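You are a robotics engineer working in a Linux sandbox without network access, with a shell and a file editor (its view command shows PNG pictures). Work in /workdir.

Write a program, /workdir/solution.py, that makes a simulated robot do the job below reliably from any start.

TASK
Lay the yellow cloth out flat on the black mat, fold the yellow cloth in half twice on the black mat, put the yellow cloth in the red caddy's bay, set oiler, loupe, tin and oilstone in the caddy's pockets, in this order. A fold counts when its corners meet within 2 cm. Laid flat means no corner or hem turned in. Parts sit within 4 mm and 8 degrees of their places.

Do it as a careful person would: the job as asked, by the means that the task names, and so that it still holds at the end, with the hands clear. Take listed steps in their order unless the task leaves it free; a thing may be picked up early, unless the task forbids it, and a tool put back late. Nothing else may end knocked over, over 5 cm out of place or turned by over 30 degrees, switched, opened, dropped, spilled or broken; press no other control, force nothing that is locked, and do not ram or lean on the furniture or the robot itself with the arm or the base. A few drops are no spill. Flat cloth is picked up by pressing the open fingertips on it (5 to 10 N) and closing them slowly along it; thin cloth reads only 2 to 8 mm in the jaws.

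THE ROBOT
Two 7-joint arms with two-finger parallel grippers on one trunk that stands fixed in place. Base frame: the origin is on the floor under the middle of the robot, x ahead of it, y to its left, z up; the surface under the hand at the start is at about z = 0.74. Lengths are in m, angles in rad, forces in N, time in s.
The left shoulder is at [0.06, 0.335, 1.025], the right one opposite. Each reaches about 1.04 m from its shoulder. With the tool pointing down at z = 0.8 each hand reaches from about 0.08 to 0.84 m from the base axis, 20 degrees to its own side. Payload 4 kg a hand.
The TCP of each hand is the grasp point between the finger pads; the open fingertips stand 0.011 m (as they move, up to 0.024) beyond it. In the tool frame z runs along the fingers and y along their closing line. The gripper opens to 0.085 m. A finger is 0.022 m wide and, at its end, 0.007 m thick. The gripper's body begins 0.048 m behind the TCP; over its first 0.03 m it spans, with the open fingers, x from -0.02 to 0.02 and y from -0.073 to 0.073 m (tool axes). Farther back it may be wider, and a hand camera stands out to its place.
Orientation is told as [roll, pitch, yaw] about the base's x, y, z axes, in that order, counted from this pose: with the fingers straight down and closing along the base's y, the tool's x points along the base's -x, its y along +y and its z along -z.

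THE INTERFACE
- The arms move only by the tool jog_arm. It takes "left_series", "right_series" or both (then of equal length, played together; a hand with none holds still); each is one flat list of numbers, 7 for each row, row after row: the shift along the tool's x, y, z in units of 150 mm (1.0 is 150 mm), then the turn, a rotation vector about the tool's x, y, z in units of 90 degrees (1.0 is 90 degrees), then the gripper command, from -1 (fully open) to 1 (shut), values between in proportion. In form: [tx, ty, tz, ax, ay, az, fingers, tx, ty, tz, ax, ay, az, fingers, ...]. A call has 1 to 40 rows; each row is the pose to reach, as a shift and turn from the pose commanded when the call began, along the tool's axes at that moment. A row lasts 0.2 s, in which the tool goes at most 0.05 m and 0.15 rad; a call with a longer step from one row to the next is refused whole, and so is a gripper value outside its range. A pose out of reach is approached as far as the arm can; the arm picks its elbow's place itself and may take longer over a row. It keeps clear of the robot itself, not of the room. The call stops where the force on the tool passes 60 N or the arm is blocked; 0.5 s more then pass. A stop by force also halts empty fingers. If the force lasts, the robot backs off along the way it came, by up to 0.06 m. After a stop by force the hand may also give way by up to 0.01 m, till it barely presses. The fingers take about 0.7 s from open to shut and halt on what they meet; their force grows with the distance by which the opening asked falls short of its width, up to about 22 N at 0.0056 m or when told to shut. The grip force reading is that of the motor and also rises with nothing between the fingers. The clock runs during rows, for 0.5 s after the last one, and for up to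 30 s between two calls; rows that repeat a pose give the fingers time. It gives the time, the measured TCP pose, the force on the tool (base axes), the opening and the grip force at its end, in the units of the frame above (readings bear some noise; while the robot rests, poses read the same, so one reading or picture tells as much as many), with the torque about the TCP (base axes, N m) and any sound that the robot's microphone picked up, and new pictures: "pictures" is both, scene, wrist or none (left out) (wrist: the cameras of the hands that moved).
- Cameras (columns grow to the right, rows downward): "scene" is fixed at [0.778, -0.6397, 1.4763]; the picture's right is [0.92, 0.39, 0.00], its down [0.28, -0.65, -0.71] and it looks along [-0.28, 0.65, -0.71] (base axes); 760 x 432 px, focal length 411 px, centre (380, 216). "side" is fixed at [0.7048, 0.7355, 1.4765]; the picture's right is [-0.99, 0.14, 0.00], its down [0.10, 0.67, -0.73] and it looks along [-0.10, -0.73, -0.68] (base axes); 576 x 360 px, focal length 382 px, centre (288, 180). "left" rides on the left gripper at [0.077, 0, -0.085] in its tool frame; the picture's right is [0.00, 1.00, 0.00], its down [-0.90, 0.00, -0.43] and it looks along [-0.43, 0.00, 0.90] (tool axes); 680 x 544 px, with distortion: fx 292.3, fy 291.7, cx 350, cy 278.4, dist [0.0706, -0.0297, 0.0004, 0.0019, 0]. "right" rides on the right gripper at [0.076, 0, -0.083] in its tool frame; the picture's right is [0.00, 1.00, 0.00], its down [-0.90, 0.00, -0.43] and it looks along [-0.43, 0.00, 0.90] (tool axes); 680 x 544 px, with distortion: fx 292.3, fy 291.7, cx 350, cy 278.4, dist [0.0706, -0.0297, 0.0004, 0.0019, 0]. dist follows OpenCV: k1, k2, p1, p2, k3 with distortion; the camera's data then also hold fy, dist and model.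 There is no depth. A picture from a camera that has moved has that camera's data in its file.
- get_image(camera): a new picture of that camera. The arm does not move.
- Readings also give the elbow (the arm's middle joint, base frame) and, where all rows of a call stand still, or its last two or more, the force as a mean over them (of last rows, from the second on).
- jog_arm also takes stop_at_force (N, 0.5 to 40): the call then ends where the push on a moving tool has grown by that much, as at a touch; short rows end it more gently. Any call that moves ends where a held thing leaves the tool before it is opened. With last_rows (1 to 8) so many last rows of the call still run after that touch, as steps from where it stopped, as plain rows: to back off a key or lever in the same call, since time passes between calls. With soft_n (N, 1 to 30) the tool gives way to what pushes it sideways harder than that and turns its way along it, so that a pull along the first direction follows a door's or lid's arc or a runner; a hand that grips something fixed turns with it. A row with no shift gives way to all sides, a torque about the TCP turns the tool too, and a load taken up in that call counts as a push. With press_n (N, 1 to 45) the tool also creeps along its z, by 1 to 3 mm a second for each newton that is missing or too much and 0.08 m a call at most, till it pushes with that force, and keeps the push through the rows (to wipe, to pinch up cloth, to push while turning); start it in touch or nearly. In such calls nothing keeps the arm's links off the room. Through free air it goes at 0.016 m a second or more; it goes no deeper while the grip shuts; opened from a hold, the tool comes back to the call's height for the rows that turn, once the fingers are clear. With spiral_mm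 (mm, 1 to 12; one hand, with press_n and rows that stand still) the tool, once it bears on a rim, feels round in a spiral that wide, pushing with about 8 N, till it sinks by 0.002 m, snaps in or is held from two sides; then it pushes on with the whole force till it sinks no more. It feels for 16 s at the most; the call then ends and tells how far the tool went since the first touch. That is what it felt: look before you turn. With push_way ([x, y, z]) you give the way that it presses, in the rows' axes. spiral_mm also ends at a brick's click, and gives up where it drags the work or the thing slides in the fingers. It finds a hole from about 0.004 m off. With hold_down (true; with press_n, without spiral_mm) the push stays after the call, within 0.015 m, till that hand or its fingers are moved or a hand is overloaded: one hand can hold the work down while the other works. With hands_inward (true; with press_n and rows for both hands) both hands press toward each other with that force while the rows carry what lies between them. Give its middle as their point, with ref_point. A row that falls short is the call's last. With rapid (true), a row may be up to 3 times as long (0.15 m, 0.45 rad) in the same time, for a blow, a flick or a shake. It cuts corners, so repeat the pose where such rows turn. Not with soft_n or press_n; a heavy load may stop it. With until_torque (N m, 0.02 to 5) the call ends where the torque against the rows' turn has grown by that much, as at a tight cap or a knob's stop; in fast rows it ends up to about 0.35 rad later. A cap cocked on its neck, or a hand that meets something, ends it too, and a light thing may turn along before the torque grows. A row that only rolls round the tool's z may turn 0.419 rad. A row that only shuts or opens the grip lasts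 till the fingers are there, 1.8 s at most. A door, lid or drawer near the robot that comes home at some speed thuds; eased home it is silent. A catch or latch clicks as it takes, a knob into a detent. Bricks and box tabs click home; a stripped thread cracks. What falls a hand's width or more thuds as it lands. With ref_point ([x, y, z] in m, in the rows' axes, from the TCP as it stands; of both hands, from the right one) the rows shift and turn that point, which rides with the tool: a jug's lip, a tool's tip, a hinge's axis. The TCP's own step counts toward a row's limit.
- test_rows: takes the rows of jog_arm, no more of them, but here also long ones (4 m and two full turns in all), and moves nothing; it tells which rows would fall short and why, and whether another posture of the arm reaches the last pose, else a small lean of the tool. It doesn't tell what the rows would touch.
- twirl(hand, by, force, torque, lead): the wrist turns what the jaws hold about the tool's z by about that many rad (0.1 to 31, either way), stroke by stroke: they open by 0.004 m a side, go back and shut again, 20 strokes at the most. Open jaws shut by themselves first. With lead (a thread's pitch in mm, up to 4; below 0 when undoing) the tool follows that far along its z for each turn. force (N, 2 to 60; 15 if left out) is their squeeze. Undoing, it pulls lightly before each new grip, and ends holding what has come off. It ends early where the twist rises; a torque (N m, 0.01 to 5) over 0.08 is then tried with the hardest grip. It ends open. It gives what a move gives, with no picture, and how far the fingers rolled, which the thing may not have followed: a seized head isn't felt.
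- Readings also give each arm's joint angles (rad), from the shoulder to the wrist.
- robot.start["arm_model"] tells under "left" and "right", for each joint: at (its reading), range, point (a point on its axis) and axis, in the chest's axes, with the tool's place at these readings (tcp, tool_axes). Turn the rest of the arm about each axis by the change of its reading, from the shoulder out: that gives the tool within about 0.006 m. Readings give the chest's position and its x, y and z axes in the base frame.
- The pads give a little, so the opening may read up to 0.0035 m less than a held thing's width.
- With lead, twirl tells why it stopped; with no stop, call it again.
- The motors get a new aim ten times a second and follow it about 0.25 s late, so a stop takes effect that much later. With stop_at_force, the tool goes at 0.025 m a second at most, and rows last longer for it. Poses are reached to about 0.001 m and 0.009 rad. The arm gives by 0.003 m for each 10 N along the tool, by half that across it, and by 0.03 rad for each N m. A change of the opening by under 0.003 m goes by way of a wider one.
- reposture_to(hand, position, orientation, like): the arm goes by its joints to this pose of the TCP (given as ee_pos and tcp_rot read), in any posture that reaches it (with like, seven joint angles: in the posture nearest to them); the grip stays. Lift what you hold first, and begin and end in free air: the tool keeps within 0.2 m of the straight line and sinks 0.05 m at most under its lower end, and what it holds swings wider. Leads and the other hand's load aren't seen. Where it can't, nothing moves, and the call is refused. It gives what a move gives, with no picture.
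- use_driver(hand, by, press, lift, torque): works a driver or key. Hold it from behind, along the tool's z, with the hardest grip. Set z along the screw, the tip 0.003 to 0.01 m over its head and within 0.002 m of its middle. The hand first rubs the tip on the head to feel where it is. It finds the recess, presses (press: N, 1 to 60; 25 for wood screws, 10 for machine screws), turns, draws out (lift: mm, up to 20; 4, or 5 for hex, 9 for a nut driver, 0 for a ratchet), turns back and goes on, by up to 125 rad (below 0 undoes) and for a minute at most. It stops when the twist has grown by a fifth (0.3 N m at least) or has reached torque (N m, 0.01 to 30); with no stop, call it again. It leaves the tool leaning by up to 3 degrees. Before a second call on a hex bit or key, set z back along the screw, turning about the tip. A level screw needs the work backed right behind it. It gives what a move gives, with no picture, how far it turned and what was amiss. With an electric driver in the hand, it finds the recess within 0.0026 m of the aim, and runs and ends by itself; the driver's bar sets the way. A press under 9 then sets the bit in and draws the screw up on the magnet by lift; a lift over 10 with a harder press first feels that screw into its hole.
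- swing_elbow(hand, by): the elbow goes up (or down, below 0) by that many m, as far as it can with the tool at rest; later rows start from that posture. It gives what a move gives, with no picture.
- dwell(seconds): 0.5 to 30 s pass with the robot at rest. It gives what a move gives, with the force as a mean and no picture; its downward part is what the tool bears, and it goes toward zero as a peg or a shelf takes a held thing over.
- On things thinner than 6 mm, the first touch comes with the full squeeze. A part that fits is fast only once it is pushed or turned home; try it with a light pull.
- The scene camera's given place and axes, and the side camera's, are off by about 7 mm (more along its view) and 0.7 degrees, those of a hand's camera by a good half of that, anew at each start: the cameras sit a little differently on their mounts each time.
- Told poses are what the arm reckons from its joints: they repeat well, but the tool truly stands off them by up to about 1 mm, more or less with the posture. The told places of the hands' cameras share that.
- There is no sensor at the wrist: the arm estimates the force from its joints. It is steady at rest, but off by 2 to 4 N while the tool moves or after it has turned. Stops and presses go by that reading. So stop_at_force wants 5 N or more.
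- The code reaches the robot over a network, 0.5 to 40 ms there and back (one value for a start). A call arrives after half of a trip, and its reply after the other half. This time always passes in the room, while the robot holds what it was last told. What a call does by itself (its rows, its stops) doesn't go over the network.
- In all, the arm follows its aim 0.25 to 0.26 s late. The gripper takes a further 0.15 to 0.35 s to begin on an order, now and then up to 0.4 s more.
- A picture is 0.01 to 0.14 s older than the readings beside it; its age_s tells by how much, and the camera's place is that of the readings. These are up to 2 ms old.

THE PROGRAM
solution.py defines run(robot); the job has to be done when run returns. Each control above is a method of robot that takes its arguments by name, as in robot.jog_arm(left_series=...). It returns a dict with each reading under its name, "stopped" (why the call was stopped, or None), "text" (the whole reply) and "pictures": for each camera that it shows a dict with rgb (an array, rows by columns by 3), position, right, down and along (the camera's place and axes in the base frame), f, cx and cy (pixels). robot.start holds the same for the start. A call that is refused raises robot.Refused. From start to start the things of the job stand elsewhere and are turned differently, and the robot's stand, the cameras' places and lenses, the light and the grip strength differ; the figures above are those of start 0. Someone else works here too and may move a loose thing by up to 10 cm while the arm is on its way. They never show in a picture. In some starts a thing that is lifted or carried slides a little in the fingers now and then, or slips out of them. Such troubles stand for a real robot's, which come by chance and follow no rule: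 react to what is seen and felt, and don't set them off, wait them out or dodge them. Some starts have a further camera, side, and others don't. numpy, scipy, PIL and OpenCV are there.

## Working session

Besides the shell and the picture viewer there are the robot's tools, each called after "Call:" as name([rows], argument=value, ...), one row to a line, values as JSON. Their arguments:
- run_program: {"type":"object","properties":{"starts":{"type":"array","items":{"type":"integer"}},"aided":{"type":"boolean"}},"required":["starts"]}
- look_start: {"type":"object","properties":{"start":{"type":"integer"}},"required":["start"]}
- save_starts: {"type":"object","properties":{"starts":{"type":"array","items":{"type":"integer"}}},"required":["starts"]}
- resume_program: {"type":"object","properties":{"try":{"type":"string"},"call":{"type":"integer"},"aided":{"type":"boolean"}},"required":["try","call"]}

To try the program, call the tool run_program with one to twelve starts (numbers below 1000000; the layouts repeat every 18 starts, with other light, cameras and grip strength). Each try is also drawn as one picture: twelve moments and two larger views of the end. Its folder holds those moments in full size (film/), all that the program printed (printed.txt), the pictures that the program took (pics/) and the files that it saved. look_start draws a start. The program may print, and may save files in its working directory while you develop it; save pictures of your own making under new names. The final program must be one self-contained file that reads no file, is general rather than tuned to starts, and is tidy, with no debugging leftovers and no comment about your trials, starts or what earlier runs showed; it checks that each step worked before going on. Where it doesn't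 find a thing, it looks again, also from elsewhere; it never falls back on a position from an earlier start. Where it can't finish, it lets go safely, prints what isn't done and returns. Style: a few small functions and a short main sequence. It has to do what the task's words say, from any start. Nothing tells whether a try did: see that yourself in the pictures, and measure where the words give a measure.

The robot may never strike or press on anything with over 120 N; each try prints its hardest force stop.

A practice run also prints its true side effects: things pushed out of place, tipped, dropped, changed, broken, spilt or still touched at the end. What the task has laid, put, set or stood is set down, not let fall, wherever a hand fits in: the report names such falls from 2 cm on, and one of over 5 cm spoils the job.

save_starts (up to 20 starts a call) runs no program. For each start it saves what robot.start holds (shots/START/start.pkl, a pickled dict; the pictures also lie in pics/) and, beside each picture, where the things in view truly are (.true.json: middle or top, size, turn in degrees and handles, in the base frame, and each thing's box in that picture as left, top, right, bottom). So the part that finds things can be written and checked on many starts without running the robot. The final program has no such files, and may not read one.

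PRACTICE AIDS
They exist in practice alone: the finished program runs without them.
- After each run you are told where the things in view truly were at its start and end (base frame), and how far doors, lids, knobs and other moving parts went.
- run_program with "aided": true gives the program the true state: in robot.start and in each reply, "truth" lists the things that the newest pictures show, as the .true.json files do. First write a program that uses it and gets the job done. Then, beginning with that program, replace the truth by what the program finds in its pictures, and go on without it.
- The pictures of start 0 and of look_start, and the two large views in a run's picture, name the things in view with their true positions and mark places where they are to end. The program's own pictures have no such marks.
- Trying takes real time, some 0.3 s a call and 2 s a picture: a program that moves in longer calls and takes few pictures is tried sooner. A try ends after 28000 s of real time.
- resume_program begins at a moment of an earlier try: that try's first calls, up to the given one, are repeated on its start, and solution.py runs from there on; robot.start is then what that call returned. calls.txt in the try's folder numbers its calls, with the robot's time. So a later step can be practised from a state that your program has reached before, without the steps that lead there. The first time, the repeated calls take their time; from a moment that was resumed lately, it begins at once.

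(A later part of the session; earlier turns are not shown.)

```bash
cd /workdir/dev; wc -l a_head.py b_motion.py c_vision.py d_cloth.py e_parts.py f_main.py dbg.py; cat a_head.py b_motion.py c_vision.py
```

```text
   94 a_head.py
  204 b_motion.py
  196 c_vision.py
  627 d_cloth.py
  287 e_parts.py
   35 f_main.py
   71 dbg.py
 1514 total
"""Spread and fold the yellow cloth, lay it in the caddy, then fill the caddy's pockets."""
import itertools
from collections import namedtuple

import cv2
import numpy as np
from scipy import ndimage
from scipy.optimize import least_squares, minimize
from scipy.spatial.transform import Rotation

HANDS = ("left", "right")
SHOULDER = {"left": np.array([0.06, 0.335, 1.025]), "right": np.array([0.06, -0.335, 1.025])}
UPPER_ARM, FOREARM = 0.421, 0.314
ARM_REACH = 0.716       # shoulder to wrist, elbow still a little bent
ARM_FOLDED = 0.27       # the same, elbow nearly fully bent
HAND_LENGTH = 0.31      # wrist to TCP
FULL_GAP = 0.085
EMPTY = 0.0006          # shut fingers that read less hold nothing
FINGER_ROW = 305        # below this row a hand's picture shows its own fingers
MAX_LEAN = 0.72         # more would bring the hand's body down on the table
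TABLE_Z = 0.74
MAT_Z = 0.743
MAT_SIDE = 0.4
HEMS = np.array([0.276, 0.296])
PATIENCE = 2700         # seconds after which the cloth is given up
PINCH_GAP = 0.038
TOW_ARM = 0.1           # the folded cloth swings round a point this far behind the crease that it is drawn by
SQUARE = np.array([[-1, -1], [1, -1], [1, 1], [-1, 1]])
CADDY_SIDES = np.array([0.264, 0.24])
FLOOR_Z, STRIP_Z = 0.744, 0.76      # the caddy's floor, and the top of its strip of pockets
BAY = np.array([0.032, 0.0])        # the bay's middle in the caddy's frame
BAY_SIDES = np.array([0.192, 0.232])

# Colours are ranges of hue, saturation and brightness, in pictures scaled so that the mat is MAT_GREY.
MAT_GREY = 60
YELLOW = (33, 62), (0.42, 1), (40, 999)
RED = (-12, 11), (0.42, 1), (15, 999)
CREAM = (28, 62), (0.13, 0.4), (85, 999)
BLACK = (0, 360), (0, 0.45), (0, 85)
GLASS = (188, 216), (0.14, 0.5), (50, 999)
BLUE = (205, 238), (0.17, 0.68), (50, 999)
ORANGE = (12, 31), (0.42, 1), (45, 999)

# A part has `sides` (one figure if round) at the height `level`, where the fingers take it `bite` deep. Its pocket
# has the sides `hole` and lies at `pocket`; the hand fits in there at `heading` and `lean` (caddy's frame).
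Part = namedtuple("Part", "name colours sides level height bite pocket hole heading lean")
PARTS = (
    Part("oiler", (CREAM, RED), (0.04,), 0.066, 0.118, 0.015, (-0.1, 0.092), (0.0425,), 0.0, 0.0),
    Part("loupe", (GLASS, BLACK), (0.033,), 0.039, 0.04, 0.016, (-0.1, 0.0485), (0.031,), np.pi / 2, 0.4),
    Part("tin", (BLUE,), (0.05,), 0.032, 0.032, 0.013, (-0.1, -0.002), (0.0525,), 0.63, 0.0),
    Part("oilstone", (ORANGE,), (0.025, 0.07), 0.025, 0.025, 0.011, (-0.1, -0.0775), (0.028, 0.073), np.pi / 2, 0.0))


class Failure(Exception):
    """A step of the job cannot be finished."""


# ---------------------------------------------------------------- geometry

def unit(v):
    return np.asarray(v, float) / max(np.linalg.norm(v), 1e-9)


def direction(angle):
    return np.array([np.cos(angle), np.sin(angle)])


def bearing(v):
    return float(np.arctan2(v[1], v[0]))


def wrap(angle, period=2 * np.pi):
    return (angle + period / 2) % period - period / 2


def leftward(v):
    return np.array([-v[1], v[0]])


def from_frame(frame, points):
    """Base coordinates of points given in a flat frame (x, y, angle)."""
    ahead = direction(frame[2])
    return np.asarray(points, float) @ np.array([ahead, leftward(ahead)]) + frame[:2]


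def to_frame(frame, points):
    ahead = direction(frame[2])
    return (np.asarray(points, float) - frame[:2]) @ np.array([ahead, leftward(ahead)]).T


def at_height(points, z):
    points = np.asarray(points, float)
    return np.concatenate([points, np.broadcast_to(z, points.shape[:-1])[..., None]], -1)


# ---------------------------------------------------------------- motion
# A pose is [x, y, z, heading, lean x, lean y, gap]. The heading is the side on which the
# hand's camera stands; the lean is how far, and which way, the fingers point off the vertical.

def pose(xy, z, heading, gap, lean=(0.0, 0.0)):
    return np.array([xy[0], xy[1], z, heading, lean[0], lean[1], gap])


def changed(p, dz=0.0, shift=(0.0, 0.0), gap=None):
    return pose(p[:2] + shift, p[2] + dz, p[3], p[6] if gap is None else gap, p[4:6])


def tool_axes(p):
    turn = Rotation.from_rotvec([p[5], -p[4], 0]) * Rotation.from_euler("z", p[3])
    return turn.as_matrix() @ np.diag([1.0, -1.0, -1.0])


def attitude(axes, near):
    """The heading, of those that fit the one closest to `near`, and the lean of a tool with these axes."""
    lean = unit(axes[:2, 2]) * np.arccos(np.clip(-axes[2, 2], -1, 1))
    side = Rotation.from_rotvec([-lean[1], lean[0], 0]).apply(axes[:, 0])
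    return near + wrap(bearing(side) - near), lean


def outward(hand, xy):
    return bearing(np.asarray(xy[:2]) - SHOULDER[hand][:2])


def arm_joints(hand, p):
    """Where the elbow and the wrist are, with the elbow held up."""
    wrist = p[:3] - HAND_LENGTH * tool_axes(p)[:, 2]
    span = np.linalg.norm(wrist - SHOULDER[hand])
    along = unit(wrist - SHOULDER[hand])
    ahead = min((UPPER_ARM ** 2 - FOREARM ** 2 + span ** 2) / (2 * span), UPPER_ARM)
    up = unit([0, 0, 1] - along[2] * along)
    return SHOULDER[hand] + ahead * along + np.sqrt(UPPER_ARM ** 2 - ahead ** 2) * up, wrist


def stretch(hand, p):
    return np.linalg.norm(arm_joints(hand, p)[1] - SHOULDER[hand])


def reachable(hand, p):
    elbow, wrist = arm_joints(hand, p)
    return stretch(hand, p) <= ARM_REACH and unit(wrist - elbow) @ tool_axes(p)[:, 2] > -0.25


def body(hand, p):
    """Balls [x, y, z, radius] that cover the fingers, the hand with its cameras and the arm."""
    finger, knuckle = p[6] / 2 + 0.004, 0.038 + p[6] / 8
    balls = [(0.055, 0, -0.165, 0.045), (0, 0, -0.11, 0.045), (0, 0, -0.17, 0.048), (0, 0, -0.24, 0.05)]
    for side in (-1, 1):
        balls += [(0, side * finger, 0.01, 0.013), (0, side * (finger + 0.008), -0.025, 0.02),
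                  (0, side * knuckle, -0.065, 0.028), (side * 0.072, 0, -0.095, 0.03)]
    balls = np.array(balls)
    balls[:, :3] = balls[:, :3] @ tool_axes(p).T + p[:3]
    elbow, wrist = arm_joints(hand, p)
    return np.vstack([balls, at_height(np.linspace(elbow, wrist, 6), 0.055), at_height(np.linspace(SHOULDER[hand], elbow, 10), 0.025)])


def clearance(balls, others):
    apart = np.linalg.norm(balls[:, None, :3] - others[:, :3], axis=2)
    return np.min(apart - balls[:, 3:] - others[:, 3], initial=1.0)


def arms_apart(poses):
    return clearance(*(body(hand, poses[hand]) for hand in HANDS))


def leaned(hand, p, way=None):
    """The pose with just enough added lean, outward or along `way`, to be within reach."""
    way = direction(outward(hand, p)) if way is None else way
    p = p.copy()
    while not reachable(hand, p) and np.linalg.norm(p[4:6]) < 1.5:
        p[4:6] += 0.02 * way
    return p


def rest_pose(hand):
    """A pose beside the work, out of the other arm's way."""
    return pose(SHOULDER[hand][:2] * [1, 1.1] + [0.4, 0], 1.05, 0.0, FULL_GAP)


def other(hand):
    return HANDS[hand == "left"]


def nearest_hand(xy):
    return min(HANDS, key=lambda hand: np.linalg.norm(xy[:2] - SHOULDER[hand][:2]))


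class Rig:
    """The robot, moved by poses in the base frame."""

    def __init__(self, robot):
        self.robot = robot
        self.state = robot.start
        self.heading = {hand: outward(hand, robot.start[hand + "_ee_pos"]) + side * robot.start[hand + "_joint angles"][6]
                        for hand, side in zip(HANDS, (-1, 1))}
        self.grip = {hand: FULL_GAP for hand in HANDS}
        self.cameras = {}

    def gap(self, hand):
        return self.state[hand + "_finger_gap"]

    def pose(self, hand):
        """The measured pose, with the gap that was last asked for."""
        axes = Rotation.from_euler("xyz", self.state[hand + "_tcp_rot"]).as_matrix() * [-1, 1, -1]
        heading, lean = attitude(axes, self.heading[hand])
        place = self.state[hand + "_ee_pos"]
        return pose(place, place[2], heading, self.grip[hand], lean)

    def poses(self, hands=HANDS):
        return {hand: self.pose(hand) for hand in hands}

    def is_at(self, hand, p):
        return np.linalg.norm(self.pose(hand)[:3] - p[:3]) < 0.015

    def play(self, rows, **options):
        """Run one pose a row for each hand given; tells whether it ran without a stop."""
        for first in range(0, len(next(iter(rows.values()))), 40):
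            series = {}
            for hand, poses in rows.items():
                start = self.pose(hand)
                axes = tool_axes(start)
                numbers = []
                for p in poses[first:first + 40]:
                    numbers += list(axes.T @ (p[:3] - start[:3]) / 0.15)
                    numbers += list(Rotation.from_matrix(axes.T @ tool_axes(p)).as_rotvec() / (np.pi / 2))
                    numbers.append(np.clip(1 - 2 * p[6] / FULL_GAP, -1, 1))
                    self.heading[hand], self.grip[hand] = p[3], p[6]
                series[hand + "_series"] = [float(n) for n in numbers]
            self.state = self.robot.jog_arm(**series, **options)
            dbg_call(self, rows, first, options)  #DBG
            if self.state["stopped"]:
                return False
        return True

    def rows_through(self, paths, speed=0.24):
        last = {hand: self.pose(hand) for hand in paths}
        rows = {hand: [] for hand in paths}
        for goals in zip(*paths.values()):
            steps = [goal - last[hand] for hand, goal in zip(paths, goals)]
            count = max(max(np.linalg.norm(s[:3]) / (0.2 * speed), np.linalg.norm(s[3:6]) / 0.125) for s in steps)
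            for hand, goal in zip(paths, goals):
                rows[hand] += list(np.linspace(last[hand], goal, int(count) + 2)[1:])
                last[hand] = goal
        return rows

    def arms_meet(self, rows):
        now = {hand: self.pose(hand) for hand in HANDS}
        least = min(arms_apart({**now, **dict(zip(rows, row))}) for row in zip(*rows.values()))
        return least < min(0.0, arms_apart(now) - 0.005)

    def move(self, paths, speed=0.24, hold=0, **options):
        """Lead the hands through their waypoints, in step with each other."""
        rows = self.rows_through(paths, speed)
        if self.arms_meet(rows):
            raise Failure("the arms would have met")
        rows = {hand: poses + poses[-1:] * hold for hand, poses in rows.items()}
        for _ in range(4):
            if self.play(rows, **options):
                return True
            # Cloth that slides off an open finger also ends a call; the move then goes on.
            hand = next(iter(rows))
            if "left the tool" not in self.state["stopped"] or any(self.gap(h) < EMPTY and self.grip[h] == 0 for h in rows):
                break
            reached = np.argmin([np.linalg.norm(p[:6] - self.pose(hand)[:6]) for p in rows[hand]])
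            rows = self.rows_through({hand: poses[reached:] for hand, poses in rows.items()})
        return False

    def travel(self, goals):
        """Take empty hands to poses in free air; where their ways cross, one draws back first."""
        paths = {hand: [goal] for hand, goal in goals.items()}
        for hand in sorted(HANDS, key=lambda hand: self.arms_meet(self.rows_through({hand: [rest_pose(hand)]}))):
            if self.arms_meet(self.rows_through(paths)):
                self.go(hand, rest_pose(hand))
        self.move(paths)
        for hand, goal in goals.items():
            if not self.is_at(hand, goal):
                self.unwind(hand)
                self.go(hand, goal)

    def unwind(self, hand):
        """Bring an arm that is caught at a joint's limit back to its plain posture."""
        dbg("UNWIND", hand, self.state[hand + "_joint angles"])  #DBG
        try:
            self.state = self.robot.reposture_to(
                hand=hand, position=[float(v) for v in rest_pose(hand)[:3]], orientation=[0.0, 0.0, np.pi],
                like=[0.0, 0.2, 0.0, 1.7, 0.0, 1.25, 0.0])
            dbg_truth(self.state)  #DBG
            self.heading[hand] = 0.0
        except self.robot.Refused:
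            self.go(hand, rest_pose(hand))

    def go(self, hand, *waypoints, **options):
        return self.move({hand: waypoints}, **options)

    def picture(self, camera):
        reply = self.robot.get_image(camera=camera)
        dbg_truth(reply)  #DBG
        return View(reply["pictures"][camera], *self.cameras.get(camera, ()))


# ---------------------------------------------------------------- pictures

class View:
    """A picture with its camera; `mount` corrects the camera's turn and place in its own axes, `gain` its colours."""

    def __init__(self, data, mount=(0.0,) * 6, gain=1.0):
        told = Rotation.from_matrix(np.array([data["right"], data["down"], data["along"]], float).T)
        self.data = data
        self.rgb = np.float32(np.asarray(data["rgb"]) * gain)
        self.axes = (told * Rotation.from_rotvec(mount[:3])).as_matrix()
        self.eye = np.asarray(data["position"], float) + told.apply(mount[3:])
        self.focal = np.array([data["f"], data.get("fy", data["f"])])
        self.centre = np.array([data["cx"], data["cy"]]) - 0.5
        self.dist = np.asarray(data.get("dist", np.zeros(5)), float)

    def pixels(self, points):
        local = (np.asarray(points) - self.eye) @ self.axes
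        x, y = np.moveaxis(local[..., :2] / np.maximum(local[..., 2:], 1e-3), -1, 0)
        k1, k2, p1, p2, k3 = self.dist
        r2 = np.minimum(x * x + y * y, 2.6)
        gain = 1 + r2 * (k1 + r2 * (k2 + r2 * k3))
        bent = np.stack([x * gain + p2 * r2, y * gain + p1 * r2], -1)
        bent += np.stack([x, y], -1) * np.clip(2 * (p1 * y + p2 * x), -0.1, 0.1)[..., None]
        return bent * self.focal + self.centre

    def ground(self, pixels, z):
        """Where the rays through these pixels meet the level z."""
        bent = (np.asarray(pixels, float).reshape(-1, 1, 2) - self.centre) / self.focal
        rays = at_height(cv2.undistortPoints(bent, np.eye(3), self.dist)[:, 0], 1.0) @ self.axes.T
        return self.eye[:2] + rays[:, :2] * ((z - self.eye[2]) / rays[:, 2])[:, None]

    def sample(self, points, image=None):
        """The picture's values at a two-dimensional array of points; zero outside the picture."""
        image = self.rgb if image is None else image
        where = np.clip(self.pixels(points), -9, 9999).astype(np.float32)
        return cv2.remap(image.astype(np.float32), where, None, cv2.INTER_LINEAR)

    def mask(self, colour):
        """Where the picture has this colour, given as ranges of hue, saturation and brightness."""
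        (hue_from, hue_to), (pale, deep), (dark, bright) = colour
        hue, sat, val = np.moveaxis(cv2.cvtColor(cv2.GaussianBlur(self.rgb, (0, 0), 0.6), cv2.COLOR_RGB2HSV), -1, 0)
        return ((hue - hue_from) % 360 <= hue_to - hue_from) & (pale <= sat) & (sat <= deep) & (dark <= val) & (val < bright)


class Plan:
    """A square grid on a level plane, to see pictures as from straight above."""

    def __init__(self, middle, half, z, step):
        self.origin, self.step = np.asarray(middle[:2]) - half, step
        ticks = np.arange(int(2 * half / step) + 1) * step
        self.points = at_height(np.stack(np.meshgrid(ticks, ticks), -1) + self.origin, z)

    def outlines(self, mask):
        """The outlines of the mask's patches, largest first, counter-clockwise, in metres."""
        found = cv2.findContours(mask.astype(np.uint8), cv2.RETR_LIST, cv2.CHAIN_APPROX_NONE)[0]
        found = sorted((c for c in found if cv2.contourArea(c, True) < -8), key=cv2.contourArea, reverse=True)
        return [c[::-1, 0] * self.step + self.origin for c in found]


def area(outline):
    return cv2.contourArea(np.float32(outline))


def box_of(outline):
    """The smallest rectangle round an outline: its frame and its two sides."""
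    middle, sides, angle = cv2.minAreaRect(np.float32(outline))
    return np.array([*middle, np.radians(angle)]), np.array(sides)


def viewpoint(hand, target, distance, twist, gap):
    """A pose from which the hand's camera sees the target clear of the fingers."""
    way = outward(hand, target)
    for lean in np.arange(0, 1.2, 0.03):
        p = pose(target, MAT_Z, way + twist, gap, lean * direction(way))
        p[:3] -= tool_axes(p) @ [0.077 - 0.12 * distance, 0, distance - 0.085]
        if reachable(hand, p):
            break
    return p


def look(rig, hand, target, distance, twist=0.0):
    """A picture of the target from this hand, the other hand standing back."""
    gap = FULL_GAP if rig.grip[hand] else 0.0
    rig.travel({hand: viewpoint(hand, target[:2], distance, twist, gap), other(hand): aside(other(hand), target)})
    return rig.picture(hand)


def search(rig, name, spot, near, distance):
    """What `spot` finds in a picture of the place; failing that, in wider pictures from round about."""
    for shift in (None, (0, 0), (0, -0.22), (0, 0.22), (-0.15, 0), (0.15, 0)):
        target = np.clip(near[:2] + (shift or 0), [0.3, -0.8], [0.8, 0.6])
        found = spot(look(rig, nearest_hand(target), target, 0.56 if shift else distance))
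        if found is not None:
            return found
    raise Failure(f"the {name} was not found")


def aside(hand, target):
    """A waiting pose between the target and the hand's rest, clear of the other hand and of its view."""
    side = 1 if hand == "left" else -1
    place = np.array([0.45, side * max(side * target[1] + 0.36, 0.05)])
    return pose(place, 1.0, outward(hand, place), FULL_GAP)


# ---------------------------------------------------------------- the mat

def spot_mat(view):
    """The rough frame of the dark square in a picture, or None."""
    plan = Plan((0.6, 0.0), 1.0, MAT_Z, 0.005)
    light = cv2.GaussianBlur(view.sample(plan.points).max(-1), (0, 0), 0.8)
    best, best_fill = None, 0.8
    for level in range(30, 150, 8):
        dark = cv2.morphologyEx(np.uint8((light < level) & (light > 0)), cv2.MORPH_OPEN, np.ones((7, 7)))
        for outline in plan.outlines(dark)[:6]:
            frame, sides = box_of(outline)
            fill = area(outline) / sides.prod() - np.abs(sides - MAT_SIDE).max()
            if np.abs(sides - MAT_SIDE).max() < 0.03 and fill > best_fill:
                best, best_fill = np.array([*frame[:2], wrap(frame[2], np.pi / 2)]), fill
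    return best


def steepest(values, blur):
    """For each row of samples, the fractional index of its steepest rise, and that rise."""
    rise = ndimage.gaussian_filter1d(values, blur, axis=1, order=1, mode="nearest")
    rows, best = np.arange(len(rise)), rise[:, 1:-1].argmax(1) + 1
    before, peak, after = (rise[rows, best + k] for k in (-1, 0, 1))
    return best + np.clip((after - before) / (4 * peak - 2 * before - 2 * after + 1e-9), -0.5, 0.5), peak


def mat_edge_pixels(view, mat, span):
    """For each side of the mat, the pixels where dark turns to light within `span` of it."""
    across = MAT_SIDE / 2 + np.arange(-span, span, 0.0005)
    along = np.linspace(-0.47, 0.47, 40) * MAT_SIDE
    sides = []
    for side in range(4):
        frame = mat + [0, 0, side * np.pi / 2]
        values = view.sample(at_height(from_frame(frame, np.stack(np.meshgrid(across, along), -1)), MAT_Z))[..., 1]
        edge = np.stack([across[0] + 0.0005 * steepest(values, 4)[0], along], 1)
        pixels = view.pixels(at_height(from_frame(frame, edge), MAT_Z))
        clear = (values.min(1) > 3) & (values[:, -3:].sum(1) > 1.4 * values[:, :3].sum(1))
        sides.append(pixels[clear & (pixels[:, 1] < FINGER_ROW)])
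    return sides


def fit_mount(views, mat):
    """The camera's mount correction and the mat's frame that agree best with all views of the mat."""
    def misfit(x):
        errors = [x[:3] * 0.05, x[3:6] * 0.08]
        for view, sides in zip(views, edges):
            view = View(view.data, x[:6])
            for side, pixels in enumerate(sides):
                frame = x[6:] + [0, 0, side * np.pi / 2]
                z = TABLE_Z if to_frame(frame, view.eye[:2])[0] > MAT_SIDE / 2 else MAT_Z
                if len(pixels):
                    errors.append(to_frame(frame, view.ground(pixels, z))[:, 0] - MAT_SIDE / 2)
        return np.concatenate(errors) * 1000

    x = np.concatenate([np.zeros(6), mat])
    for span in (0.035, 0.015, 0.01, 0.01):
        edges = [mat_edge_pixels(View(view.data, x[:6]), x[6:], span) for view in views]
        fit = least_squares(misfit, x, loss="cauchy", f_scale=span * 80, x_scale=0.01)
        x = fit.x
    dbg("mount", np.round(x, 4).tolist(), len(fit.fun), np.median(np.abs(fit.fun)).round(2))  #DBG
    if np.sum(np.abs(fit.fun) < 1) < 60 * len(views):
        raise Failure("the mat's edges could not be measured")
    return x[:6], x[6:]


def find_mat(rig):
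    """Turn the cameras outward and look for the mat, from further places if need be."""
    views = [View(data) for data in rig.robot.start["pictures"].values()]
    rig.move({hand: [rig.pose(hand) * [1, 1, 1, 0.6, 1, 1, 1]] for hand in HANDS})
    rig.travel({hand: rest_pose(hand) for hand in HANDS})
    for hand, y in ((None, 0), ("scene", 0), ("left", 0.2), ("right", -0.2), ("left", 0.5), ("right", -0.5)):
        if hand:
            views = [look(rig, hand, (0.68, y), 0.6) if hand in HANDS else rig.picture(hand)]
        for view in views:
            mat = spot_mat(view)
            if mat is not None:
                return mat
    raise Failure("the black mat was not found")


def calibrate(rig, mat):
    """Learn each hand camera's mount and colour cast from views of the mat; gives the mat's exact frame."""
    for hand in HANDS:
        turn = np.sign(rig.pose(hand)[3] - outward(hand, mat))
        views = [look(rig, hand, mat[:2] + shift, distance, twist * turn) for shift, distance, twist in
                 (((0, 0), 0.46, 1.5), ((-0.02, 0.14), 0.55, 0), ((-0.02, -0.14), 0.42, 0), ((0, 0), 0.46, -1.5))]
        nearer = spot_mat(views[1])
        mount, mat = fit_mount(views, mat if nearer is None else nearer)
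        grey = np.median([view.sample(Plan(mat, 0.14, MAT_Z, 0.005).points) for view in views], axis=(0, 1, 2))
        rig.cameras[hand] = mount, MAT_GREY / grey
    return mat
```

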